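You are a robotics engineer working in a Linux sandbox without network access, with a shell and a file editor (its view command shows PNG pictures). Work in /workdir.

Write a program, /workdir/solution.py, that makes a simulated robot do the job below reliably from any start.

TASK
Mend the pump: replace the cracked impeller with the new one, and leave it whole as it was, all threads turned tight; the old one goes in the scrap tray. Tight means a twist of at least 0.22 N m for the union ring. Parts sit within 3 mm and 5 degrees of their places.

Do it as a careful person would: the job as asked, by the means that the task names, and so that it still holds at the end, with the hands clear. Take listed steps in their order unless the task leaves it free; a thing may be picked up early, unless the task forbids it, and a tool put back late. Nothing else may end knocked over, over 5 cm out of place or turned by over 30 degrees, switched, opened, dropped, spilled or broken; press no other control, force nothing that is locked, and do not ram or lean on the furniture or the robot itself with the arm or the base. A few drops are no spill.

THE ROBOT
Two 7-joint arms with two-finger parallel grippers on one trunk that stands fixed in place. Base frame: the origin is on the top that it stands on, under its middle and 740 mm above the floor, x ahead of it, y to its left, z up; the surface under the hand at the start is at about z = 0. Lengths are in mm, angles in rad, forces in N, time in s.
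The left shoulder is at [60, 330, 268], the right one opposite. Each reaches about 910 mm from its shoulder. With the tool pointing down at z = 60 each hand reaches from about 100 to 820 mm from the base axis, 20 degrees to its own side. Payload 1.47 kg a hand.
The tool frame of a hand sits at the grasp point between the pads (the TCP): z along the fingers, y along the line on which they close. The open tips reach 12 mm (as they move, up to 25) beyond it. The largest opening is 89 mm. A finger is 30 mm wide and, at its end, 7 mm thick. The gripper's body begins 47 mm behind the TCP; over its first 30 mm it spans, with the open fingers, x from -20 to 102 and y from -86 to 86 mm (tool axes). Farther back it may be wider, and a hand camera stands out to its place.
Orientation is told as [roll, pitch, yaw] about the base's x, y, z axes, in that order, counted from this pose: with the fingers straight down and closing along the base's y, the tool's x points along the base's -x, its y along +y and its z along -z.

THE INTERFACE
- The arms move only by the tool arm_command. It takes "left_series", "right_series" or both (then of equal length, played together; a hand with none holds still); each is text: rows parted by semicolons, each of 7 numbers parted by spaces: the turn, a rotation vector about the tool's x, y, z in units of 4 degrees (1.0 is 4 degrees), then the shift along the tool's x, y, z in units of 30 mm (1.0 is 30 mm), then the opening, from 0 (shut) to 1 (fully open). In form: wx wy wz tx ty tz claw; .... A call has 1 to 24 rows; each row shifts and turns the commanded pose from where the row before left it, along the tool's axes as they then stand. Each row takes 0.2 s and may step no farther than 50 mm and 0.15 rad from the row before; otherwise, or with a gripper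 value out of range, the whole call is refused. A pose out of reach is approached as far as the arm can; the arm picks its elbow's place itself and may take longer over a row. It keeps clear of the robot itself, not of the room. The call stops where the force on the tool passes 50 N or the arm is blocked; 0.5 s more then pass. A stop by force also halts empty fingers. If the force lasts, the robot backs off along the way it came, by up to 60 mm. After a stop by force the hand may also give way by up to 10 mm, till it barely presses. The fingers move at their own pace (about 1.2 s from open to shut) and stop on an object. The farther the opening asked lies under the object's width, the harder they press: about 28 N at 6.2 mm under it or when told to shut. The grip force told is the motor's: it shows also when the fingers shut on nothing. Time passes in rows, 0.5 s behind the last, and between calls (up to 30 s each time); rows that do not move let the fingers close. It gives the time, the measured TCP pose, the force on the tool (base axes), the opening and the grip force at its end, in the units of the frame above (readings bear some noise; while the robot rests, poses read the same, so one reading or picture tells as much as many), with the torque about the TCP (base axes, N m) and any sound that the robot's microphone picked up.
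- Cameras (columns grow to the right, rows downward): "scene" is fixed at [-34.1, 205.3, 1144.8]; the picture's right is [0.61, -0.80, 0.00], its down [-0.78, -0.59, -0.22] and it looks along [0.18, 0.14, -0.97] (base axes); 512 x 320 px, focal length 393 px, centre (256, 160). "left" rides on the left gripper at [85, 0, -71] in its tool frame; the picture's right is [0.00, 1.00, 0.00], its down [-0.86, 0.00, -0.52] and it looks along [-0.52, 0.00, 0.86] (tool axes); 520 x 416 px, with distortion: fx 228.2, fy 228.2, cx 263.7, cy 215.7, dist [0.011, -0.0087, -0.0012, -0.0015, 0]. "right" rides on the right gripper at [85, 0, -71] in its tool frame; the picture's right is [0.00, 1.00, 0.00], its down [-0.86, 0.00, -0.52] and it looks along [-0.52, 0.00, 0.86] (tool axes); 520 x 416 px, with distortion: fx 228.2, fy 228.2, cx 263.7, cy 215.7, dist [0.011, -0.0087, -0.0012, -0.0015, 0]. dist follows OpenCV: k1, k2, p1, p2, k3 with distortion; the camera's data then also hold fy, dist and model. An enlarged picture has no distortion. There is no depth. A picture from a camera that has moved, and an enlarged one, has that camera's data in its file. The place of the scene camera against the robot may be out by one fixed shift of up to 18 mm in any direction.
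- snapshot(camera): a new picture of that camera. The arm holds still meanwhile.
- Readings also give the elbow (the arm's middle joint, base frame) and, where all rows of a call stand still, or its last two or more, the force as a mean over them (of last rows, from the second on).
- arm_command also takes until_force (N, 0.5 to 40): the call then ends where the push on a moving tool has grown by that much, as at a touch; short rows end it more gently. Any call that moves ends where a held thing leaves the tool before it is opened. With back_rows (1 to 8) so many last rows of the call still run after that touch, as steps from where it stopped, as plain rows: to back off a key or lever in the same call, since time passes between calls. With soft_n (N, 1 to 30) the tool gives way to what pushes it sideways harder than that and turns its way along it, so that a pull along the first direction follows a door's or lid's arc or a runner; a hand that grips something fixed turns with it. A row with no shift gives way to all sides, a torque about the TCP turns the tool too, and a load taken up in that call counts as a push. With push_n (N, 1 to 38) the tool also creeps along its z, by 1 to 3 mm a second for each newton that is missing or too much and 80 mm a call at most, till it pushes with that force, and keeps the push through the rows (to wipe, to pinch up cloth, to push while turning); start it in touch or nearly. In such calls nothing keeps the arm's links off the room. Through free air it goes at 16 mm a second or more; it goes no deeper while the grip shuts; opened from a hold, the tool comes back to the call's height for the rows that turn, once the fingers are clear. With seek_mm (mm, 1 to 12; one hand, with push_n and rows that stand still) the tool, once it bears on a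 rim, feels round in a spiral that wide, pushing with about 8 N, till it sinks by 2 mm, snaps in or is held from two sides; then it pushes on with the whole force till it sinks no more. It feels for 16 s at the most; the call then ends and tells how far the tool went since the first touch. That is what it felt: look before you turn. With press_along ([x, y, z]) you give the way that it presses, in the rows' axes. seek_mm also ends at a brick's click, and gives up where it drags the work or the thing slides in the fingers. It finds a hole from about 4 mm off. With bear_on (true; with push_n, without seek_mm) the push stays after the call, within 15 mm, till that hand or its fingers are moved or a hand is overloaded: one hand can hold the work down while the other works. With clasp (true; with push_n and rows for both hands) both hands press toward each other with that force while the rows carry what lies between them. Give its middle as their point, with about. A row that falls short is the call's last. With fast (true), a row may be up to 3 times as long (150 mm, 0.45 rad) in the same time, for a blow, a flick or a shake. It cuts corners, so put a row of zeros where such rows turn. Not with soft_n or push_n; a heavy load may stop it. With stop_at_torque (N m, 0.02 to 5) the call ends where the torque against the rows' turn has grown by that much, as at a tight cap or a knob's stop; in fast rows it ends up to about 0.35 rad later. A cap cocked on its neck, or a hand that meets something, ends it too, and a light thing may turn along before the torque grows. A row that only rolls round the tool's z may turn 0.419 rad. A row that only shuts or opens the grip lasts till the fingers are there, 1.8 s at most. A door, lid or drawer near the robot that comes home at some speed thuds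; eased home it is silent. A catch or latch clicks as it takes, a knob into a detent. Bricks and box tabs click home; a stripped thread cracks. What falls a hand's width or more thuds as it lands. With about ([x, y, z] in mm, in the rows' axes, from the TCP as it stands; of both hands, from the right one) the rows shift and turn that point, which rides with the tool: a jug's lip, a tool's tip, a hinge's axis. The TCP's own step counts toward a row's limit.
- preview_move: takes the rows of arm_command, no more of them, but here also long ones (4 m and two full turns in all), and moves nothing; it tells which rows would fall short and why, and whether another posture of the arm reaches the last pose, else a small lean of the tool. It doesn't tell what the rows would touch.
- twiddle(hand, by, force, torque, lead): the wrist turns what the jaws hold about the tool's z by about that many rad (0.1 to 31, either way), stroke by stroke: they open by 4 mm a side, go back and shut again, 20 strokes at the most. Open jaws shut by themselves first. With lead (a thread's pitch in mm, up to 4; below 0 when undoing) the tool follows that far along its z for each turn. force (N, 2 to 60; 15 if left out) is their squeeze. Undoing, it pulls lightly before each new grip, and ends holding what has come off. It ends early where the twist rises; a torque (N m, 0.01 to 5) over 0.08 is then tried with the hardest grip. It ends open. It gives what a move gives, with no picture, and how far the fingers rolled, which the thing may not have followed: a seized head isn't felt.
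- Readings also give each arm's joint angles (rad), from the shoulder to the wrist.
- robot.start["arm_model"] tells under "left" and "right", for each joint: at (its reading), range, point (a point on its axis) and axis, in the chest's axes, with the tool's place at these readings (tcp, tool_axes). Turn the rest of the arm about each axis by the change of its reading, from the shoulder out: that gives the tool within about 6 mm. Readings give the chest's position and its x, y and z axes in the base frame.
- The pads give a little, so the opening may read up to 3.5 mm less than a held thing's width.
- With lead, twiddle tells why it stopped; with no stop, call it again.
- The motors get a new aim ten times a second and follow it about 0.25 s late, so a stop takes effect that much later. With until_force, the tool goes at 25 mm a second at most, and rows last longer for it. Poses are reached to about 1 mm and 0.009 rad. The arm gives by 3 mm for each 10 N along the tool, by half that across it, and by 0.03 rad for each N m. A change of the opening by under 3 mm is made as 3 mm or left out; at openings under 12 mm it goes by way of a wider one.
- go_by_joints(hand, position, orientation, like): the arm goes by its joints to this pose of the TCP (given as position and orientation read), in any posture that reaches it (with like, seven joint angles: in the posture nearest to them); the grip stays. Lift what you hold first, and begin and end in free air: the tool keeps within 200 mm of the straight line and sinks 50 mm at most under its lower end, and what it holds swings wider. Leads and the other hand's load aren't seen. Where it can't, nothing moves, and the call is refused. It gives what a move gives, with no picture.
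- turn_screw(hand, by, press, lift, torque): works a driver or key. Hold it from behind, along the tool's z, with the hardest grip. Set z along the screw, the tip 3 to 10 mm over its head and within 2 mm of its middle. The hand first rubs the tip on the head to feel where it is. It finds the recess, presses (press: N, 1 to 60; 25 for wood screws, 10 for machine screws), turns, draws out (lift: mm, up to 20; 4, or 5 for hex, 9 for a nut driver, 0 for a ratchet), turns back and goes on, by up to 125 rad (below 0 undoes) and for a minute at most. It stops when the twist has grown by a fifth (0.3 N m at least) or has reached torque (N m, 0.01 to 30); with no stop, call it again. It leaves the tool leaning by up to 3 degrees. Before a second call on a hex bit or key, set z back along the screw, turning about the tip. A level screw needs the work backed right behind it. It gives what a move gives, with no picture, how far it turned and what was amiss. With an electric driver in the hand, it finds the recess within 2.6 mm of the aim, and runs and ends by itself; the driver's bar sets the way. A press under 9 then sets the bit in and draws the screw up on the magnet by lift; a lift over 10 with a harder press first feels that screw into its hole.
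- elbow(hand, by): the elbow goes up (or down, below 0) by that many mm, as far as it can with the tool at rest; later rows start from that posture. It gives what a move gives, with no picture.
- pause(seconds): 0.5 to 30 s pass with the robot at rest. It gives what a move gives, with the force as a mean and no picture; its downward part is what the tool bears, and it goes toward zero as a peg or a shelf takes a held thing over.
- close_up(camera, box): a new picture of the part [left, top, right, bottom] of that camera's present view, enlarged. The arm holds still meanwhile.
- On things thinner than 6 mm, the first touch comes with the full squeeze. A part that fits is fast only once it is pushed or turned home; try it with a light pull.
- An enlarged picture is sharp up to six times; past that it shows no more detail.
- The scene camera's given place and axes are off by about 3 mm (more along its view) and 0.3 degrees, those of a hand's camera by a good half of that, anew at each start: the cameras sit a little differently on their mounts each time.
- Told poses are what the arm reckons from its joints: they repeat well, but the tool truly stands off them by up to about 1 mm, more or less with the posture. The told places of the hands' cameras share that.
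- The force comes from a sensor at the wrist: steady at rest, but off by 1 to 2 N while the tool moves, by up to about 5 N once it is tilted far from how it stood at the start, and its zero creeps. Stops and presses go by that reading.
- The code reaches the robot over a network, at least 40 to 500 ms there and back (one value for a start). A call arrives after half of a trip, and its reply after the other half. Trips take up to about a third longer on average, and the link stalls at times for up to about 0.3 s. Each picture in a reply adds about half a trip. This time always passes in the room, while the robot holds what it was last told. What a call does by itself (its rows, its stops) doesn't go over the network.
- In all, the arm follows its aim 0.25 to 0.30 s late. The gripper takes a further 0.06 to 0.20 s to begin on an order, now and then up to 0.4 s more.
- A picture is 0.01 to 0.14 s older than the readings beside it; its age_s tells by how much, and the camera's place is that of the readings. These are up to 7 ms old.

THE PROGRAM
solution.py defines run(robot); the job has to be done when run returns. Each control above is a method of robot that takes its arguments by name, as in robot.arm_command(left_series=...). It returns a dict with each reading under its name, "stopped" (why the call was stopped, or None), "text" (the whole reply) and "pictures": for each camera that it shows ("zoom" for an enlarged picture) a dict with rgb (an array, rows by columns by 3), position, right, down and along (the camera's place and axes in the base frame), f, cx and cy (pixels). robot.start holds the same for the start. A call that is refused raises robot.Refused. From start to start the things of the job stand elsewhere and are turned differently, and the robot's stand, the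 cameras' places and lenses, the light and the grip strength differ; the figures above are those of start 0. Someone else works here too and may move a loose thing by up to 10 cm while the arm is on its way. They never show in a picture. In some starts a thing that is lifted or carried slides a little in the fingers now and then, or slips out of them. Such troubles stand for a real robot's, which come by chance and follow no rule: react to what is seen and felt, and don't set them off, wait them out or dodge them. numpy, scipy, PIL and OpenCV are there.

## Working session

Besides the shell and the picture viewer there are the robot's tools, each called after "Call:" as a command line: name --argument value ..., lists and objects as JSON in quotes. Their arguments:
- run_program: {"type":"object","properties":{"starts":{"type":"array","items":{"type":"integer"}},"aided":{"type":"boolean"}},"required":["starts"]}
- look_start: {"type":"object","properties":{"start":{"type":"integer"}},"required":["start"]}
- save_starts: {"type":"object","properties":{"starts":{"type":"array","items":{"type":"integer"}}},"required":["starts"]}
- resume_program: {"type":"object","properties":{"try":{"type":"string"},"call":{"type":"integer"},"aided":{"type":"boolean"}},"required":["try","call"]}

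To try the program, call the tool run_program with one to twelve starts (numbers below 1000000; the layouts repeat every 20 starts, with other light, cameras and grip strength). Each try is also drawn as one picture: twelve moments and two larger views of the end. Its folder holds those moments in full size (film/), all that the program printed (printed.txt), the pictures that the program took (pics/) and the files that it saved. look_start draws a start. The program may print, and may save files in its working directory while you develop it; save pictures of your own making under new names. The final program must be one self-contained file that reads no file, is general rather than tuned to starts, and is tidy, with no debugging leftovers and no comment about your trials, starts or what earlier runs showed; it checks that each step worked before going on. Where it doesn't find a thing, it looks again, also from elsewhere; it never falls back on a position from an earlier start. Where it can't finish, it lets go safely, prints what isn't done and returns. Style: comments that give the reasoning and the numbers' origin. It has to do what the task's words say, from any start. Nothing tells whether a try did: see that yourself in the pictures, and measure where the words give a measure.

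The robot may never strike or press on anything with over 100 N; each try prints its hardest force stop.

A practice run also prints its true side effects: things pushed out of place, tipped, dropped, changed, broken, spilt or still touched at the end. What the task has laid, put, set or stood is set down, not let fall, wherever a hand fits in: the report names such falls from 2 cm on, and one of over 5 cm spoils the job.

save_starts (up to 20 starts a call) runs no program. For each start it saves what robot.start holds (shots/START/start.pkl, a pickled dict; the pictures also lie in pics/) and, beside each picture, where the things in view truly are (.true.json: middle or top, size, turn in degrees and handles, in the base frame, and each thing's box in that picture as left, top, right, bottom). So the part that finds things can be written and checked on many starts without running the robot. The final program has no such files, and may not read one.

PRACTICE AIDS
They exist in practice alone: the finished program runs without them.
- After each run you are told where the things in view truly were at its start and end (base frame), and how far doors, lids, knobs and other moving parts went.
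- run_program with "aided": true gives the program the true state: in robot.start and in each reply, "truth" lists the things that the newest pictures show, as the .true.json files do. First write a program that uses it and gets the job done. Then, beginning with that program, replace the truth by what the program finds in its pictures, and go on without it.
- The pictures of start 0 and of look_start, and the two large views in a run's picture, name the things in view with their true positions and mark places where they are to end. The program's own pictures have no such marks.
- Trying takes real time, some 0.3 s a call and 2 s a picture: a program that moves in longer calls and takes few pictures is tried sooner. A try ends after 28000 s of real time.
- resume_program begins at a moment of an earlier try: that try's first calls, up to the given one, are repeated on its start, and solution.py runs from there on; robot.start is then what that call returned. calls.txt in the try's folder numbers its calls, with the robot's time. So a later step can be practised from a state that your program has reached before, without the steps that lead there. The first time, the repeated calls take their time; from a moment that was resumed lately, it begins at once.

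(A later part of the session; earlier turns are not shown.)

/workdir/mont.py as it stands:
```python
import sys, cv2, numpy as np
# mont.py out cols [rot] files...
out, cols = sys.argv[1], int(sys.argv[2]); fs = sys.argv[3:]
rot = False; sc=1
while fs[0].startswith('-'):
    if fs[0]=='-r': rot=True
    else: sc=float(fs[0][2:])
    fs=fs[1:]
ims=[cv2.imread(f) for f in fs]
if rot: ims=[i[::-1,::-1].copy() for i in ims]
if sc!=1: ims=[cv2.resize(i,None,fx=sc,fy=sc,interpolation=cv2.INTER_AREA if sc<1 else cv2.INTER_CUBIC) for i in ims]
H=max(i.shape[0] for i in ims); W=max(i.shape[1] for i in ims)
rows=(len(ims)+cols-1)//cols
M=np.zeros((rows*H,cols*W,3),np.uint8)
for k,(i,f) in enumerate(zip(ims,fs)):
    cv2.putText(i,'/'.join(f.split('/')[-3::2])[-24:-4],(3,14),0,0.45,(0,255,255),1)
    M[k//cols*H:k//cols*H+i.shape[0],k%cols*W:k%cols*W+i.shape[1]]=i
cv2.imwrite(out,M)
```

View /workdir/runs/051_start121/film.png

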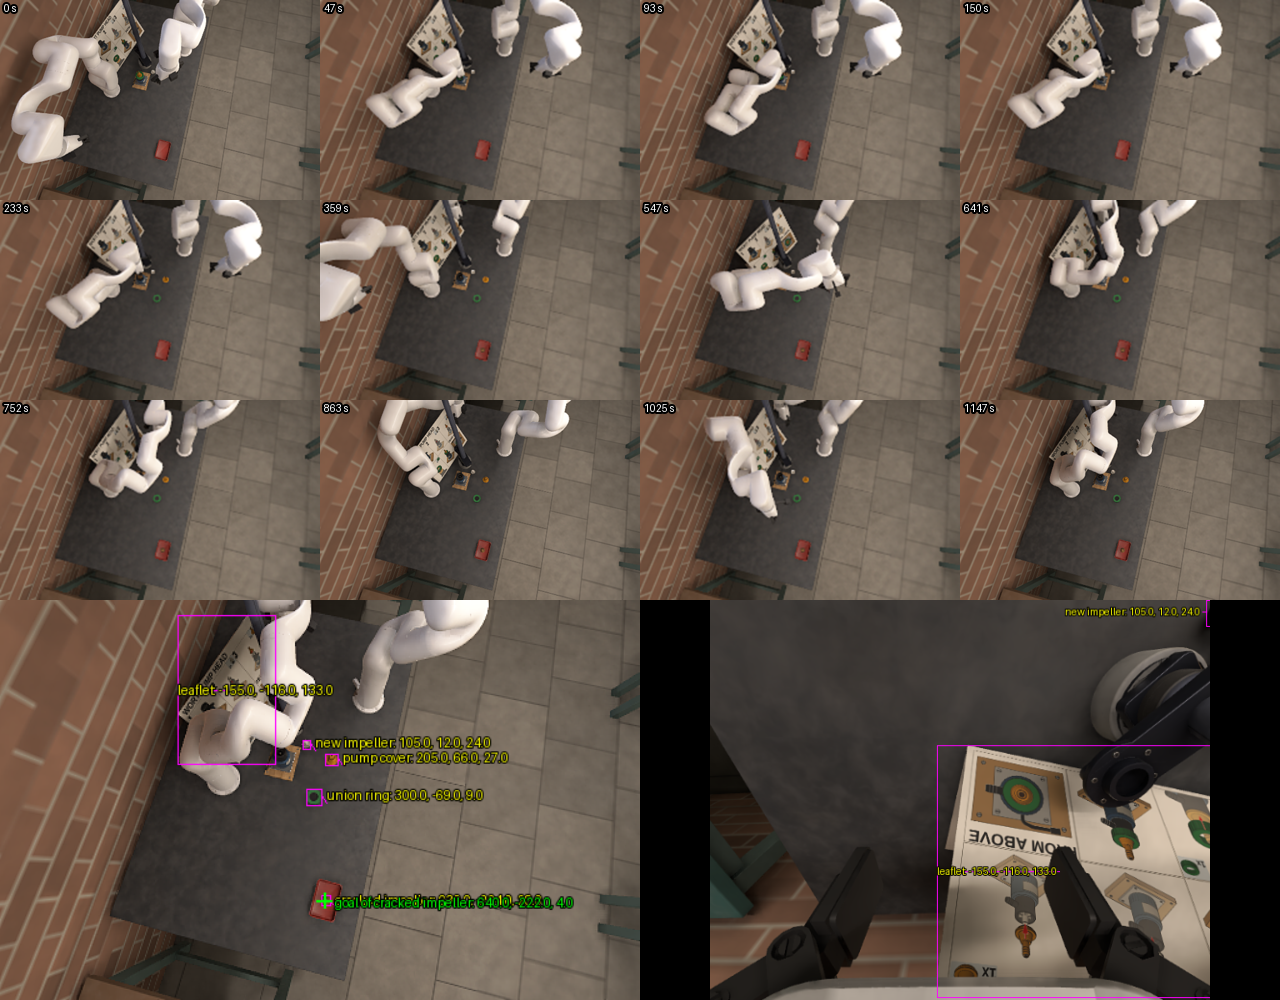

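```bash
cd /workdir && ls src; cat src/p4*.py
```

```text
debug.py
p1_base.py
p2_kin.py
p3_view.py
p4_room.py
p5_parts.py
p6_arms.py
p7_job.py
x_apart.py
x_drop.py
x_fit.py
x_go.py
x_lost.py
x_lost2.py
x_lost3.py
x_prev.py
x_stress.py


# ------------------------------------------------------------------ the room

CELL = 5
PLAN = np.stack(np.meshgrid(np.arange(-450, 950, CELL), np.arange(-1050, 1050, CELL), [0], indexing='ij'), -1)[:, :, 0]
BLOCK_HEIGHT = 280          # nothing on the bench is higher than the standing leaflet


def cell(xy):
    index = np.rint((np.asarray(xy)[..., :2] - PLAN[0, 0, :2]) / CELL).astype(int)
    return index[..., 0].clip(0, PLAN.shape[0] - 1), index[..., 1].clip(0, PLAN.shape[1] - 1)


def near(xy, radius):
    return np.hypot(PLAN[..., 0] - xy[0], PLAN[..., 1] - xy[1]) < radius


def patches(discs):
    return np.any([near(xy, radius) for xy, radius in discs], 0)


def blobs(mask):
    """The connected parts of a mask, largest first."""
    labels, count = ndimage.label(mask)
    sizes = np.bincount(labels.ravel(), minlength=count + 1)[1:]
    return (labels == i + 1 for i in np.argsort(-sizes))


def votes(views, masks, points):
    """How many of the views show each place in their mask, and how many show it at all."""
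    samples = [view.sample(mask, points) for view, mask in zip(views, masks)]
    return sum(value & shown for value, shown in samples) * 1.0, sum(shown for _, shown in samples) * 1.0


def share(views, masks, z):
    """For each cell, the share of the views that see their mask at height z above it."""
    hits, shown = votes(views, masks, PLAN + z * UP)
    return hits / (shown + 0.5)


class Room:
    """What pictures from several places tell about the bench, the wall and the things."""

    def __init__(self, views):
        self.views = views
        grey, self.seen = votes(views, [view.bare(0.055) for view in views], PLAN)
        core = next(blobs(ndimage.binary_opening(grey > 0.45 * self.seen, iterations=8)), None)
        if core is None:
            raise Trouble('the bench is not in view')
        # The bench is the rectangle round the grey area that has most of that area's rim on its sides.
        ways = circle(360).reshape(4, 90, 2)
        rim = ways @ PLAN[core & ~ndimage.binary_erosion(core)][:, :2].T
        best = (rim > rim.max(2, keepdims=True) - 10).sum((0, 2)).argmax()
        ways, edges = ways[:, best], rim[:, best].max(1)
        inside = edges - PLAN[..., :2] @ ways.T
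        # The bench stands with a long side at the wall: the one with more brick and less floor beyond it.
        brick = share(views, [view.colour('brick') for view in views], 0) > 0.3
        floor = share(views, [view.colour('pale') & (view.light > 70) for view in views], 0) > 0.3
        long_sides = (0, 2) if edges[0] + edges[2] < edges[1] + edges[3] else (1, 3)
        bands = [(inside[..., i] < -10) & (inside[..., i] > -150) & (np.delete(inside, i, -1).min(-1) > 0) for i in long_sides]
        walled = [(3 * brick[band].sum() - floor[band].sum()) / ((self.seen[band] > 0).sum() + 200) for band in bands]
        back = long_sides[np.argmax(walled)]
        # No floor shows on that side, so there the wider test tells how far the bench goes.
        self.bare_masks = [view.bare() for view in views]
        bare = (votes(views, self.bare_masks, PLAN)[0] > 0.2 * self.seen) & (np.delete(inside, back, -1).min(-1) > 0)
        self.bare = next(blobs(ndimage.binary_opening(bare, iterations=4)))
        self.wall = ways[back], np.percentile(PLAN[self.bare][:, :2] @ ways[back], 99.7)
        inside[..., back] += self.wall[1] - edges[back]
        self.margin = inside.min(-1)
        self.covered, self.field = np.zeros_like(core), None

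    def peaks(self, score, least):
        score, found = score * (self.margin > 10), []
        while score.max() > least and len(found) < 3:
            found.append(PLAN.reshape(-1, 3)[score.argmax(), :2] * 1.0)
            score[near(found[-1], 60)] = 0
        return found

    def pumps(self):
        """Likely places of the pump: brass over a green ring over a blue motor. The leaflet has
        drawings of it, but these do not line up in views from different places."""
        def mean_share(name, z, radius):
            return ndimage.uniform_filter(share(self.views, [v.colour(name) for v in self.views], z), 2 * radius // CELL + 1)
        return self.peaks(mean_share('green', 116, 25) * mean_share('brass', 142, 8) * (0.2 + mean_share('blue', 45, 30)), 0.01)

    def tray(self, views):
        """The middle of the red tray (130 x 90 mm) and the way of its long side, if most of it is in view."""
        blob = next(blobs((share(views, [v.colour('red') for v in views], 14) > 0.4) & (self.margin > 0)), None)
        if blob is not None and blob.sum() * CELL ** 2 > 0.5 * 130 * 90:
            middle, sides, angle = cv2.minAreaRect(np.float32(PLAN[blob][:, :2]))
            if min(sides) > 65 and 100 < max(sides) < 190:
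                return np.array([*middle, math.radians(angle + 90 * (sides[1] > sides[0]))])

    def sightings(self, part, views, taken, last=None):
        """Likely places of a loose part, standing or lying: a spot of its colour with bare bench round it,
        outside the taken (place, radius) patches, and rather near its last place than far from it."""
        masks = [v.white(int(60 * v.f / v.eye[2]) | 1) if part.colour == 'white' else part.likeness(v) > 0.7 for v in views]
        spot = np.max([ndimage.gaussian_filter(share(views, masks, z * part.height), 0.45 * part.radius / CELL)
                       for z in (0.3, 0.55)], 0)
        if last is not None:
            spot *= 0.7 + 1.3 * np.exp(-np.linalg.norm(PLAN[..., :2] - last[:2], axis=-1) / 200)
        allowed = ~ndimage.binary_dilation(self.covered, iterations=3) & ~patches(taken) & (self.margin > 12)
        return self.peaks(spot * ndimage.uniform_filter(1.0 * (self.bare | (self.seen == 0)), 21) * allowed, 0.08)

    def map_obstacles(self, pump, known):
        """A large patch that covers the bench, outside the known (place, radius) patches, is an obstacle
        as high as no view looks through it. Hidden cells are taken to be like the nearest seen one."""
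        pump = np.array([1e4, 1e4]) if pump is None else pump
        for view in self.views:
            view.hide([(*pump, z, radius) for z, radius in ((30, 48), (70, 48), (110, 42), (150, 24))])
        self.seen = votes(self.views, self.bare_masks, PLAN)[1]
        rest = (self.margin > 0) & ~patches(known)
        covered = ndimage.binary_opening(rest & (self.seen > 0) & ~self.bare & (self.margin > 15), iterations=3)
        large = [blob for blob in blobs(covered) if blob.sum() * CELL ** 2 > 8000]
        covered = np.any(large + [covered & False], 0)
        nearest = ndimage.distance_transform_edt(~covered & ~self.bare, return_distances=False, return_indices=True)
        self.covered = covered[tuple(nearest)] & rest
        on_bench = [self.bare[cell(v.point(np.dstack(np.indices(v.shown.shape)[::-1]), 0))] for v in self.views]
        through = [ndimage.binary_erosion(mask & bench, iterations=2) for mask, bench in zip(self.bare_masks, on_bench)]
        levels, coarse = np.arange(0, 420, 2 * CELL), self.covered[::2, ::2]
        solid = np.zeros(coarse.shape + levels.shape, bool)
        columns = PLAN[::2, ::2][coarse][:, None] + levels[:, None] * UP
        # The leaflet has its back to the wall, give or take 15 degrees, and rises by 2 mm for each mm from its
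        # front edge. No view from the front shows that slope.
        backwards = (rz(np.radians(np.arange(-15, 16, 5))) @ at(self.wall[0], 0))[:, :2].T
        tops = np.full(len(columns), 0.0)
        for blob in large:
            depth = (columns[:, 0, :2] @ backwards - (PLAN[blob][:, :2] @ backwards).min(0)).min(1)
            tops = np.maximum(tops, np.minimum(2.5 * depth + 15, BLOCK_HEIGHT))
        solid[coarse] = (votes(self.views, through, columns)[0].cumsum(1) == 0) & (levels <= tops[:, None])
        self.field = ndimage.distance_transform_edt(~solid) * 2 * CELL if solid.any() else None

    def distance(self, points):
        """From points to the wall or the nearest obstacle."""
        gap = self.wall[1] - points[..., :2] @ self.wall[0]
        if self.field is not None:
            index = np.moveaxis((points - PLAN[0, 0]) / (2 * CELL), -1, 0)
            gap = np.minimum(gap, ndimage.map_coordinates(self.field, index, order=1, mode='nearest'))
        return gap
```

```bash
cd /workdir && python mont.py /tmp/m1.png 6 -s0.5 runs/051_start121/pics/{199_right,202_right,204_right,206_right,207_scene,217_zoom,219_zoom,221_zoom,223_zoom,228_zoom,230_zoom,232_zoom,234_zoom,256_zoom,258_zoom,271_zoom,273_zoom,287_zoom,302_zoom,304_zoom,312_zoom,315_zoom,334_zoom,347_zoom}.png; cat src/p3_view.py
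```

```text
# ------------------------------------------------------------------ pictures

# A hand's camera in the tool's axes: its place, and the (x, z) of its view and its picture's down.
CAMERA, CAMERA_ALONG, CAMERA_DOWN = np.array([85, 0, -71]), np.array([-0.52, 0.86]), np.array([-0.86, -0.52])
FINGER_ROW, LOAD_ROW = 245, 200     # in a hand's picture the fingers, and what they hold, lie below these rows
# Measured after white balance: hue and its spread in degrees, least and most saturation.
COLOURS = {'green': (122, 32, 0.17, 1), 'brass': (34, 13, 0.53, 1), 'blue': (213, 20, 0.25, 1),
           'red': (2, 9, 0.22, 1), 'brick': (18, 10, 0.28, 0.7), 'pale': (0, 180, 0, 0.22)}


class View:
    """A picture with its camera, white-balanced and sorted by colour."""

    def __init__(self, picture, tint=(1, 1, 1)):
        self.eye = np.array(picture['position'], float)
        self.axes = np.array([picture[k] for k in ('right', 'down', 'along')], float)
        self.f, self.centre = picture['f'], np.array([picture['cx'], picture['cy']])
        rgb = np.asarray(picture['rgb'], np.float32)
        if 'dist' in picture:
            lens = np.array([[self.f, 0, self.centre[0]], [0, self.f, self.centre[1]], [0, 0, 1]])
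            rgb = cv2.undistort(rgb, lens, np.array(picture['dist']))
        self.rgb = rgb / np.float32(tint)
        self.hue, self.sat, self.light = cv2.split(cv2.cvtColor(cv2.GaussianBlur(self.rgb, (0, 0), 0.7), cv2.COLOR_RGB2HSV))
        self.shown = np.pad(np.ones(np.subtract(self.hue.shape, 6), bool), 3)     # pixels that count

    def hide(self, balls):
        """Leave out the pixels that these balls (x, y, z, radius) cover."""
        hidden = np.zeros(self.shown.shape, np.uint8)
        for ball in balls:
            reach = np.linalg.norm(ball[:3] - self.eye)
            if reach > 1.05 * ball[3]:
                way = (ball[:3] - self.eye) / reach
                across = unit(np.cross(way, self.axes[0] + 0.1 * self.axes[1]))
                rim = circle(14) @ [across, np.cross(way, across)] * ball[3] * reach / math.sqrt(reach ** 2 - ball[3] ** 2)
                uv, depth = self.pixels(ball[:3] + rim)
                if (depth > 0.1 * reach).all():
                    cv2.fillConvexPoly(hidden, np.int32(uv), 1)
        self.shown &= hidden == 0

    def pixels(self, points):
        local = (np.asarray(points) - self.eye) @ self.axes.T
        return self.centre + self.f * local[..., :2] / np.maximum(local[..., 2:], 1), local[..., 2]

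    def point(self, uv, z):
        """The place at height z that a pixel shows."""
        uv = np.asarray(uv, float)
        ray = np.concatenate([(uv - self.centre) / self.f, np.ones(uv.shape[:-1] + (1,))], -1) @ self.axes
        return self.eye + ray * (z - self.eye[2]) / ray[..., 2:]

    def sample(self, image, points):
        """The image's values at these places, and whether the view shows each of them."""
        uv, depth = self.pixels(points)
        u, v = np.moveaxis(np.rint(uv).astype(int), -1, 0)
        height, width = self.shown.shape
        u, v = u.clip(0, width - 1), v.clip(0, height - 1)
        return image[v, u], self.shown[v, u] & (depth > 20)

    def colour(self, name):
        """Where the picture has the colour of a thing."""
        hue, spread, least, most = COLOURS[name]
        return ((abs((self.hue - hue + 180) % 360 - 180) <= spread) & (self.sat >= least) & (self.sat <= most)
                & (self.light > 28))

    def bare(self, most=0.13, lightest=135):
        """Where the picture shows the dark grey bench. The floor is warmer (saturation over 0.07),
        but so is the bench where the wall throws light on it."""
        smooth = cv2.blur(self.rgb, (3, 3))
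        return (np.ptp(smooth, axis=2) < np.minimum(most * self.light, 10)) & (self.light < lightest) & (self.light > 25)

    def white(self, size):
        """Where the picture shows pale spots, under size pixels wide, that outshine their surroundings."""
        ground = cv2.morphologyEx(self.light, cv2.MORPH_OPEN, np.ones((size, size)))
        return self.colour('pale') & (self.light > 1.3 * ground + 8) & (ground < 135)


def tint_of(views):
    """A camera's colour cast: the colour that it gives to the grey bench in front of the robot."""
    spots = np.stack(np.meshgrid(np.arange(100, 400, 8), np.arange(-300, 300, 8), [0]), -1).reshape(-1, 3)
    colours = np.concatenate([rgb[shown] for rgb, shown in (v.sample(v.rgb, spots) for v in views)])
    colours = colours[(colours.mean(1) < 140) & (colours.mean(1) > 25)]
    return np.median(colours / colours[:, 1:2], 0) if len(colours) > 50 else np.ones(3)
```

View /tmp/m1.png

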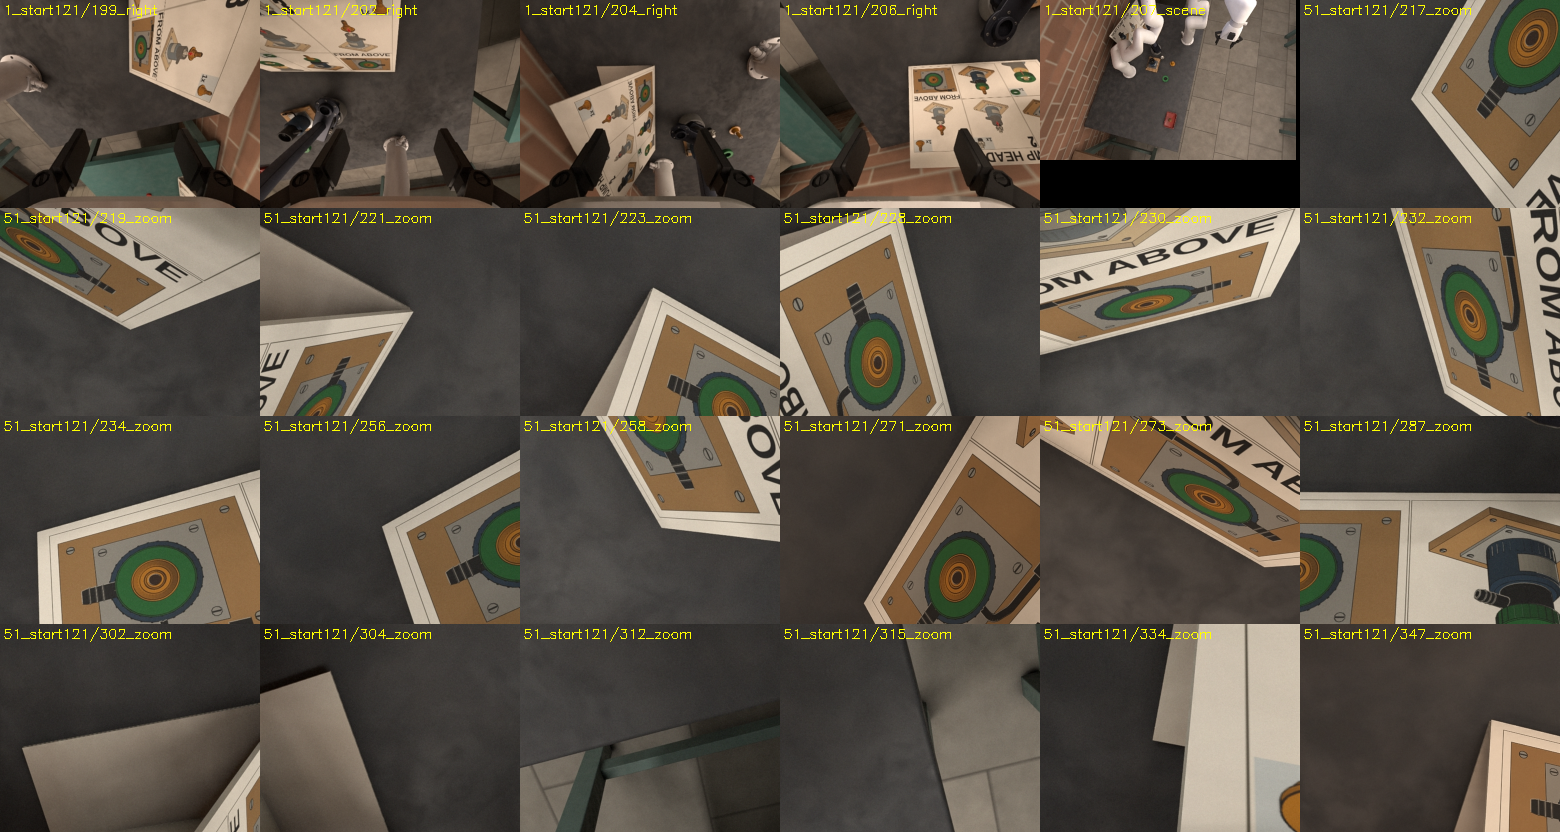

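```bash
cd /workdir && cat src/p5_parts.py
```

```text
# ------------------------------------------------------------------ the parts

FINGER_HALF, FINGER_THICK = 15, 7   # half of a finger's width; its thickness at the tip
PAD_GIVE = 3.5                      # by so much the opening may read other than a held thing's width


def square_to(axis):
    """Two directions at right angles to an axis and to each other."""
    across = unit(np.cross(axis, [0.6, 0.8, 0] if abs(axis[2]) > 0.5 else UP))
    return np.array([across, np.cross(axis, across)])


class Part:
    """A loose part. All are round: outline lists the coloured pieces as (radius, height) pairs, counted
    from the part's foot, as measured in close pictures. Its pose is its foot's place and its axis."""

    def __init__(self, name, colour, outline, handles, seat, rests, rotor=(), hole=()):
        self.name, self.colour, self.outline, self.rotor, self.hole = name, colour, outline, rotor, hole
        self.handles = handles  # where fingers can take it: (from height, to height, width); the first is the usual one
        self.seat = seat        # its foot's height in the whole pump
        self.rests = np.radians(rests)      # its tilt in each way in which it can lie on the bench
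        self.pieces = outline + [rotor] * bool(rotor)
        self.radius, self.height = np.concatenate(outline).max(0)
        self.tips = 21 if hole else 25      # how far past the TCP the fingertips reach when they hold it
        self.grip = handles[0][0] + self.tips       # the TCP's height over its foot
        self.width = handles[0][2]
        self.play = 15 if hole else 20      # by which the jaws are opened wider than what they are to take
        self.opening = self.width + self.play
        self.squeeze = self.width - 12      # the opening to ask for, so that the jaws press with their full force
        self.likely = 0.64 if colour == 'white' else 0.72     # the least match of its outline with pictures of it
        self.place = None       # where it was last seen, out of the pump and the hands
        self.standing = True    # whether it is thought to stand there upright on the bench
        self.posture = None     # the arm's posture when it was set down there
        self.top = None         # the TCP's height with the fingertips on it in the whole pump

    def lowest(self, foot, axis):
        radius, height = np.concatenate(self.pieces).T
        return foot[2] + (height * axis[2] - radius * math.hypot(*axis[:2])).min()

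    def girth(self, height):
        """Its greatest radius within 2.5 mm of each of these heights."""
        return np.max([np.interp(height + step, *np.transpose(piece)[::-1], left=0, right=0)
                       for piece in self.pieces for step in (-2.5, 0, 2.5)], 0)

    def likeness(self, view):
        """How far each pixel has the part's colour, from 0 to 1."""
        red, green, blue = cv2.split(cv2.GaussianBlur(view.rgb, (0, 0), 0.7))
        if self.colour == 'green':
            return np.clip(((green - np.maximum(red, blue)) / (view.light + 10) - 0.03) / 0.08, 0, 1)
        if self.colour == 'brass':
            return np.clip(((red - blue) / (view.light + 10) - 0.2) / 0.2, 0, 1) * (abs(view.hue - 32) < 18)
        bench = np.median(view.light[view.shown & (view.sat < 0.15)]) if (view.shown & (view.sat < 0.15)).any() else 255
        return np.clip((view.light / bench - 1.1) / 0.25, 0, 1) * (view.sat < 0.27)

    def gain(self, view):
        """What each pixel adds to the worth of a silhouette that covers it."""
        likeness = self.likeness(view)
        gain = 2 * likeness - 1
        if self.colour == 'brass':          # highlights on it are as pale as the pump's wooden board
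            gain = np.minimum(gain, np.clip((view.sat - 0.5) / 0.12, 0.1, 1))
        if self.colour == 'white':
            # In shade, white is hardly lighter than the bench, so the outline's edges count most:
            # the sum of a field's divergence over the silhouette is its flux through the outline.
            rows, columns = np.gradient(np.log(cv2.GaussianBlur(view.light, (0, 0), 1.0) + 10))
            size = np.hypot(rows, columns) + 0.03
            gain = likeness - 0.3 - 25 * (np.gradient(rows / size, axis=0) + np.gradient(columns / size, axis=1))
        return np.float32(gain * view.shown)

    def silhouette(self, view, foot, axis):
        rim = circle(32) @ square_to(axis)

        def fill(*pieces):
            mask = np.zeros(view.shown.shape, np.uint8)
            for piece in pieces:
                uv = view.pixels(np.concatenate([foot + z * axis + r * rim for r, z in piece]))[0]
                cv2.fillConvexPoly(mask, cv2.convexHull(np.int32(uv.clip(-2000, 2000) * 16)), 255, cv2.LINE_AA, 4)
            return mask
        mask = fill(*self.outline)
        if self.hole:                       # one sees through the ring where one sees through both of its ends
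            mask = cv2.subtract(mask, np.minimum(fill(self.hole[:1]), fill(self.hole[1:])))
        if self.rotor and (view.eye - foot) @ axis < self.rotor[1][1]:
            mask = cv2.subtract(mask, fill(self.rotor))
        return mask * np.float32(1 / 255)

    def fit(self, views, pose, groups, tries=1):
        """Fit the numbers of pose(numbers) -> (foot, axis) to pictures, beginning at the best guess in each
        of the most promising groups. Gives that pose and its overlap with the pictures (1 is perfect)."""
        gains = [self.gain(view) for view in views]

        def loss(numbers):
            return -sum(np.vdot(self.silhouette(view, *pose(numbers)), gain) for view, gain in zip(views, gains))

        def refine(numbers, step):
            simplex = numbers + step * np.vstack([0 * numbers, np.eye(len(numbers))])
            return optimize.minimize(loss, numbers, method='Nelder-Mead', options={
                'initial_simplex': simplex, 'xatol': 0.08 * step, 'fatol': np.inf, 'maxfev': 250}).x
        guesses = sorted((min(group, key=loss) for group in groups), key=loss)
        best = min((refine(np.array(numbers, float), 4) for numbers in guesses[:tries]), key=loss)
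        foot, axis = pose(refine(best, 1))
        both = either = 0
        for view in views:
            mask, likeness = self.silhouette(view, foot, axis) * view.shown, self.likeness(view) * view.shown
            reach = int(8 * view.f / np.linalg.norm(foot - view.eye)) + 1
            both += np.minimum(mask, likeness).sum()
            either += np.maximum(mask, likeness * cv2.dilate(mask, np.ones((2 * reach + 1,) * 2))).sum()
        return foot, axis, both / (either + 1)

    def contrast(self, views, foot, axis):
        """The share of its outline in the pictures along which its own colour ends and another begins."""
        edge = length = 0
        for view in views:
            mask, blur = self.silhouette(view, foot, axis), 1.2 * view.f / np.linalg.norm(foot - view.eye)
            rim = (cv2.morphologyEx(np.uint8(mask > 0.5), cv2.MORPH_GRADIENT, np.ones((3, 3))) > 0) & view.shown
            looks = np.dstack([np.log(view.rgb + 15), self.likeness(view)])
            inside, outside = (cv2.GaussianBlur(looks * side[..., None], (0, 0), blur)[rim]
                               / cv2.GaussianBlur(side, (0, 0), blur)[rim, None] for side in (mask, 1 - mask))
            edge += ((abs(inside - outside)[:, :3].max(1) / 0.3).clip(0, 1) * (2 * inside[:, 3]).clip(0, 1)).sum()
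            length += rim.sum()
        return edge / (length + 50)

    def locate(self, views, around, floor, borne):
        """Foot and axis of the part, as it lies on a floor or is borne by something else, from pictures of a
        place taken from several sides; and how well they match those pictures, from 0 to 1."""
        middle = np.concatenate(self.outline)[:, 1].mean()
        grid = at(around, floor) + np.mgrid[-60:61:4, -60:61:4, 8:(70 if floor else 46):4].reshape(3, -1).T
        score = 0
        for view in views:
            blur = 0.6 * self.radius * view.f / np.linalg.norm(around - view.eye)
            spot = (self.likeness(view) if self.colour == 'white' else self.gain(view).clip(0)) * view.shown
            # A spot of the part's size counts, a wider area of its colour does not.
            value, shown = view.sample(cv2.GaussianBlur(spot, (0, 0), blur) - 0.7 * cv2.blur(spot, (int(8 * blur),) * 2), grid)
            score = score + np.sqrt(value.clip(0) * shown)
        centre = grid[score.argmax()]

        # The numbers are its middle's place, its lowest point's height, which may seem up to 10 mm under the
        # floor, and its axis as a vector of 30 mm, so that all weigh alike.
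        def propped(numbers):
            axis = unit(numbers[3:])
            foot = at(numbers, 0) - middle * axis
            return foot + (floor - 10 + abs(numbers[2] - floor + 10) - self.lowest(foot, axis)) * UP, axis

        def resting(tilt):      # on the floor itself only its place and its heading are free
            return lambda numbers: propped(np.append(at(numbers, floor), rz(numbers[2] / 30) @ ry(tilt) @ UP))

        def guess(axis):
            return np.append(at(centre, max(floor, self.lowest(centre - middle * axis, axis))), 30 * axis)

        def headings(tilt):
            return np.linspace(0, 2 * np.pi, 1 + round(12 * np.sin(tilt)), endpoint=False)
        groups = [[guess(rz(turn) @ ry(tilt) @ UP) for turn in headings(tilt)]
                  for tilt in np.radians([0, 25, 51, 76, 111, 145, 180])]
        fits = [self.fit(views, propped, groups, tries=5), self.fit(views, resting(0.0), [[at(centre, 0)]])]
        starts = (centre, fits[1][0])
        fits += [self.fit(views, resting(tilt), [[at(xy, 30 * turn) for xy in starts] for turn in headings(tilt)], tries=6)
                 for tilt in self.rests]
        free, *rested = [(foot, axis, (overlap + self.contrast(views, foot, axis)) / 2) for foot, axis, overlap in fits]
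        # Few pictures leave the tilt in doubt, so it is taken to be propped up only where that fits clearly better.
        rested = max(rested, key=lambda fit: fit[2])
        return free if free[2] > rested[2] + 0.04 and borne(self, *free[:2]) else rested

    def hold(self, foot, axis, handle, axes, floor):
        """The TCP's place at which fingers with these axes get most of a handle between their pads, clear of the
        floor and the part's wider pieces; how good that hold is, from 0 to 1; and its width. With no handle, they
        take the part by the two ends that they meet first, and reach no farther than they must."""
        if handle:
            held, width = foot + np.linspace(*handle[:2], 12)[:, None] * axis, handle[2]
        else:
            rims = np.concatenate([foot + z * axis + r * circle(32) @ square_to(axis) for r, z in np.concatenate(self.pieces)])
            held = rims[np.argsort(rims @ axes[:, 1])[[0, -1]]]
            width = np.ptp(held @ axes[:, 1])
        places = held.mean(0) - np.mgrid[-25:26, 0:1, 0:30].reshape(3, -1).T @ axes.T
        local = (held - places[:, None]) @ axes
        cover = (np.minimum(FINGER_HALF + 2 - abs(local[..., 0]), self.tips - local[..., 2]) / 6).clip(0, 1)
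        pad = self.tips * UP - np.mgrid[-FINGER_HALF:FINGER_HALF + 1:5, 0:1, 0:50:4].reshape(3, -1).T
        finger = places[:, None] + pad @ axes.T
        clear = finger[..., 2] - abs(axes[2, 1]) * ((width + self.play) / 2 + FINGER_THICK) > floor + 1.5
        if handle:
            height = (finger - foot) @ axis
            out, girth = np.linalg.norm(finger - foot - height[..., None] * axis, axis=-1), self.girth(height)
            clear &= (girth < width / 2 + 0.5) | (np.hypot(out, width / 2) > girth + 2.5)
            worth = cover.mean(1)
        else:
            worth = cover.min(1) - 0.002 * abs(local[..., 2].max(1) - 15)      # jaws this wide end 21 mm past the TCP
        worth = worth * clear.all(1) - 0.002 * abs(local[..., 0].mean(1))
        return places[worth.argmax()], worth.max(), width

    def grips(self, foot, axis, floor):
        """Ways to take it however it lies: (worth, TCP, tool axes, width, how it is then put down). The jaws close
        across its axis, so that the hand can right it. In a corner only its ends may be free; it then stays as it lies."""
        heading, tilt = math.atan2(axis[1], axis[0]), math.acos(axis[2])
        lying = abs(axis[2]) < 0.9
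        for side, lean in itertools.product((0, np.pi), np.radians(range(-75, 76, 15))):
            for handle, roll in itertools.product(self.handles, [0, -20, 20, -35, 35] if lying else [0, -30, 30, -60, 60, 90]):
                axes = Rotation.from_rotvec(math.radians(roll) * axis).as_matrix() @ down(heading + side, lean)
                place, hold, width = self.hold(foot, axis, handle, axes, floor)
                if hold > 0.2:
                    righted = self.righted(axes.T @ (foot - place), axes.T @ axis)
                    worth = min(hold, 0.6) - 0.6 * max(righted[0], 0.1) + 0.3 * axes[2, 2] ** 2 - 0.25 * (width > self.width)
                    yield worth, place, axes, width, righted
            for skew in np.radians([0, -12, 12] if lying and not self.hole else []):
                axes = down(heading + side + np.pi / 2 + skew, lean)
                place, hold, width = self.hold(foot, axis, None, axes, floor)
                if hold > 0.8:
                    as_it_lies = tilt, lean, place[2] - self.lowest(foot, axis)
                    yield 0.3 * axes[2, 2] ** 2 - 0.6 - abs(skew), place, axes, width, as_it_lies

    def righted(self, foot, axis):
        """For the part held in this pose (tool's axes): how it is put on the bench with the hand clear of that.
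        Best is so nearly upright that it settles on its foot; else it is laid as it will lie still, for a
        second turn. Gives the tilt that is left, the hand's lean and the TCP's height."""
        hand = np.vstack([BALLS[(LINK == 7) & ~FINGERS, 1:] + [0, 0, 0, 14],
                          [(x, 0, self.tips, 1) for x in (-FINGER_HALF, FINGER_HALF)]])
        choices = []
        for lean in np.radians(np.arange(-84, 85, 2)):
            axes = down(0.0, lean)
            rest, tilt = -self.lowest(axes @ foot, axes @ axis), math.acos(np.clip(axes[2] @ axis, -1, 1))
            fall = max(0, (hand[:, 3] - hand[:, :3] @ axes[2]).max() - rest)
            topples = tilt > 0.8 * math.atan2(self.radius, self.height) and abs(tilt - self.rests).min() > 0.04
            choices.append((fall, topples, tilt, lean, rest + fall))
        return min(choices)[2:]


def new_parts():
    impeller = [[(16, 21.3), (16, 23.8)], [(14, 23), (14, 31)], [(7, 23), (7, 47), (6, 48)]]
    cover = [[(18, 0), (18, 5)], [(23.5, 5), (23.5, 8.5)], [(15.5, 8), (11, 24)], [(7.4, 24), (7.4, 50), (6, 54)]]
    ring, rotor = [[(29, 0), (29, 17), (28, 18)]], [(11.5, 0), (11.5, 21.3)]
    # The usual handles keep the fingertips 2 to 3 mm above the bench, the cover's cone and the impeller's vanes.
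    stem_disc_rotor = [(34, 47, 14), (21, 24, 32), (2, 18, 23)]
    return (Part('union ring', 'green', ring, [(3, 17, 58)], 102, (90, 180), hole=[(24, 0), (16, 18)]),
            Part('cover', 'brass', cover, [(28, 50, 14.7), (5, 8.5, 47)], 106, (51, 111)),
            Part('cracked impeller', 'brass', impeller, stem_disc_rotor, 78, (76, 111), rotor),
            Part('new impeller', 'white', impeller, stem_disc_rotor, 78, (76, 111), rotor))
```

```bash
cd /workdir && cat src/debug.py; cat t_sight.py; cat build.py; ls data | head -20; ls data | wc -l
```

```text
# ---- practice only
import os, pickle
np.set_printoptions(precision=2, suppress=True, linewidth=220)
LOG, TRUTH, CLOCK, COUNT = [], {}, [0, 0], [0]
NAMES = {'cover': 'pump cover'}
def note(*a):
    LOG.append(f'{CLOCK[1]:3d} {CLOCK[0]:5.0f} ' + ' '.join(f'{x:.2f}' if isinstance(x, (float, np.floating)) else str(x) for x in a))
    open('log.txt', 'a').write(LOG[-1] + '\n')
def watch(arms, control, arguments, reply):
    CLOCK[0] = reply.get('time', CLOCK[0]); CLOCK[1] += 1
    for t in reply.get('truth', []):
        TRUTH[t['name']] = t
    if 'left_position' in reply:
        h = arguments.get('hand') or ('left' if 'left_series' in arguments else 'right')
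        rows = np.array([[float(v) for v in r.split()] for r in arguments.get(h + '_series', '0 0 0 0 0 0 0').split(';')])
        opts = {k: v for k, v in arguments.items() if not k.endswith('series') and k not in ('hand', 'position', 'orientation', 'like')}
        f = lambda v, n=1: ' '.join(f'{x:.{n}f}' for x in v)
        open('trace.txt', 'a').write(f"{CLOCK[1]:3d} {CLOCK[0]:5.1f} {control[:3]} {h[0]} n{len(rows)} [{f(rows[:, :3].sum(0) * 4)} | {f(rows[:, 3:6].sum(0) * 30)}] {opts or ''} p {f(arms.place(h))} o {f(np.degrees(arms.read(h, 'orientation')))} F {f(arms.read(h, 'wrist_force'))} T {f(arms.read(h, 'wrist_torque'), 2)} w {arms.read(h, 'grip_width'):.1f} g {arms.read(h, 'gripper_force'):.0f} q {f(arms.joints(h), 2)} {'STOP' if reply['stopped'] else ''}\n")
    extra = [x for x in reply.get('text', '').split('\n') if x and not x.startswith(('left_', 'right_', 'head pan', 'chest', 'time', 'left joints', 'right joints', 'truth'))]
    extra = [x for x in extra if 'changed by as much' not in x and 'grew by the amount asked' not in x]
    if extra and control not in ('snapshot', 'close_up'):
        note('   >', control, [x[:170] for x in extra])
def off(part, xy):
    t = TRUTH.get(NAMES.get(part.name, part.name))
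    return t and (np.array(xy) - t['centre'][:2], t['tilt'])
def true_in_hand(arms, hand):
    part = arms.held[hand]; t = part and TRUTH.get(NAMES.get(part.name, part.name))
    return t and (arms.axes(hand).T @ (t['centre'] - arms.place(hand)) - [0, 0, part.grip - part.height / 2], t['tilt'])
def keep(view, tag, part=None, foot=None, axis=UP):
    COUNT[0] += 1; name = f'k{COUNT[0]:02d}{tag}'
    im = view.rgb[:, :, ::-1].clip(0, 255).astype(np.uint8).copy()
    pickle.dump(dict(rgb=im[:, :, ::-1], position=view.eye, right=view.axes[0], down=view.axes[1], along=view.axes[2], f=view.f,
                     cx=view.centre[0], cy=view.centre[1], shown=np.packbits(view.shown), part=part and part.name, foot=foot, axis=axis,
                     truth=part and TRUTH.get(NAMES.get(part.name, part.name))), open(name + '.pkl', 'wb'))
    if part is not None:
        cv2.drawContours(im, cv2.findContours(np.uint8(part.silhouette(view, foot, axis) > .5), cv2.RETR_LIST, cv2.CHAIN_APPROX_NONE)[0], -1, (255, 0, 255), 1)
    cv2.imwrite(name + '.jpg', im[::-1, ::-1])
    return name
def finish(mender):
    print('calls', CLOCK[1], 'time', CLOCK[0])
def checkpoint(m, name):
    a = m.arms
    state = dict(room={k: v for k, v in vars(a.room).items() if k not in ('views', 'bare_masks')}, parts=[vars(p) for p in m.parts],
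                 mender={k: v for k, v in vars(m).items() if k not in ('arms', 'parts', 'ring', 'cover', 'old', 'new')},
                 arms=dict(claw=a.claw, bias=a.bias, aim=a.aim, tint=a.tint, state=dict(a.state, pictures={})), held={h: p and p.name for h, p in a.held.items()},
                 start=a.robot.start, call=CLOCK[1])
    import gzip
    pickle.dump(state, gzip.open(f'cp_{name}_{CLOCK[1]}.gz', 'wb', 1))
class Proxy:
    def __init__(self, robot, start): self._robot, self.start = robot, start
    def __getattr__(self, name): return getattr(self._robot, name)
def restore(robot, path):
    import gzip, glob
    s = pickle.load(gzip.open(glob.glob(path)[0]))
    m = Mender(Proxy(robot, s['start'])); a = m.arms
    a.room = Room.__new__(Room); vars(a.room).update(s['room']); vars(m).update(s['mender']); vars(a).update(s['arms'])
    for p, v in zip(m.parts, s['parts']):
        vars(p).update({k: v[k] for k in ('place', 'posture', 'top', 'standing') if k in v})
    a.held = {h: next((p for p in m.parts if p.name == n), None) for h, n in s['held'].items()}
    CLOCK[1] = s['call']
    return m
def dump(name, thing):
    import gzip
    views, rest = thing[0], thing[1:]
    small = [dict(rgb=v.rgb.clip(0, 255).astype(np.uint8), position=v.eye, right=v.axes[0], down=v.axes[1], along=v.axes[2], f=v.f, cx=v.centre[0], cy=v.centre[1], shown=v.shown) for v in views]
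    pickle.dump((small, *rest), gzip.open(f'{name}_{CLOCK[1]}.gz', 'wb', 1))
def peek(m, part):
    a = m.arms
    if 'truth' in a.robot.start:
        a.rise(m.hand, 180); a.look(m.hand); t = TRUTH.get(NAMES.get(part.name, part.name)); note('true', part.name, t and (t['centre'], t['tilt'], t['foot_top_z']))
import sys
exec(open('/workdir/solution.py').read())
import gzip,glob
def load_views(f):
    small,*rest=pickle.load(gzip.open(f)); vs=[]
    for s in small:
        v=View(s); v.shown=s['shown']; vs.append(v)
    return vs,*rest
if __name__=='__main__':
    f=sys.argv[1]; class_=type('R',(),{}); m=restore(class_(),os.path.dirname(f)+'/cp_held_uni*')
    vs,taken,name,truth=load_views(f); part=[p for p in m.parts if p.name==name][0]
    print(name,truth and truth['centre'],m.arms.room.sightings(part,vs,taken))
    ims=[]
    for v in vs:
        im=v.rgb[:,:,::-1].astype(np.uint8).copy(); im[~v.shown]//=2
        if truth: cv2.circle(im,tuple(int(x) for x in v.pixels(np.array(truth['centre']))[0]),18,(255,0,255),1)
        ims.append(cv2.resize(im,(520,416)))
    ims+=[ims[0]*0]*(-len(ims)%3)
    cv2.imwrite('/tmp/v.png',np.vstack([np.hstack(ims[i:i+3]) for i in range(0,len(ims),3)]))
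import glob,sys
final='final' in sys.argv
src=''.join(open(f).read() for f in sorted(glob.glob('/workdir/src/p[1-9]*.py')))
if final: src=''.join(l for l in src.splitlines(True) if not l.rstrip().endswith('#D'))
else:
    src+=open('/workdir/src/debug.py').read()
    for a in sys.argv[1:]:
        src+='\n'+(open(a).read() if a.endswith('.py') else a)+'\n'
compile(src,'solution.py','exec'); open('/workdir/solution.py','w').write(src); print(len(src.splitlines()),'lines')
sv0.pkl
sv1.pkl
sv10.pkl
sv11.pkl
sv12.pkl
sv13.pkl
sv14.pkl
sv15.pkl
sv16.pkl
sv17.pkl
sv18.pkl
sv19.pkl
sv2.pkl
sv3.pkl
sv4.pkl
sv5.pkl
sv6.pkl
sv7.pkl
sv8.pkl
sv9.pkl
20
```

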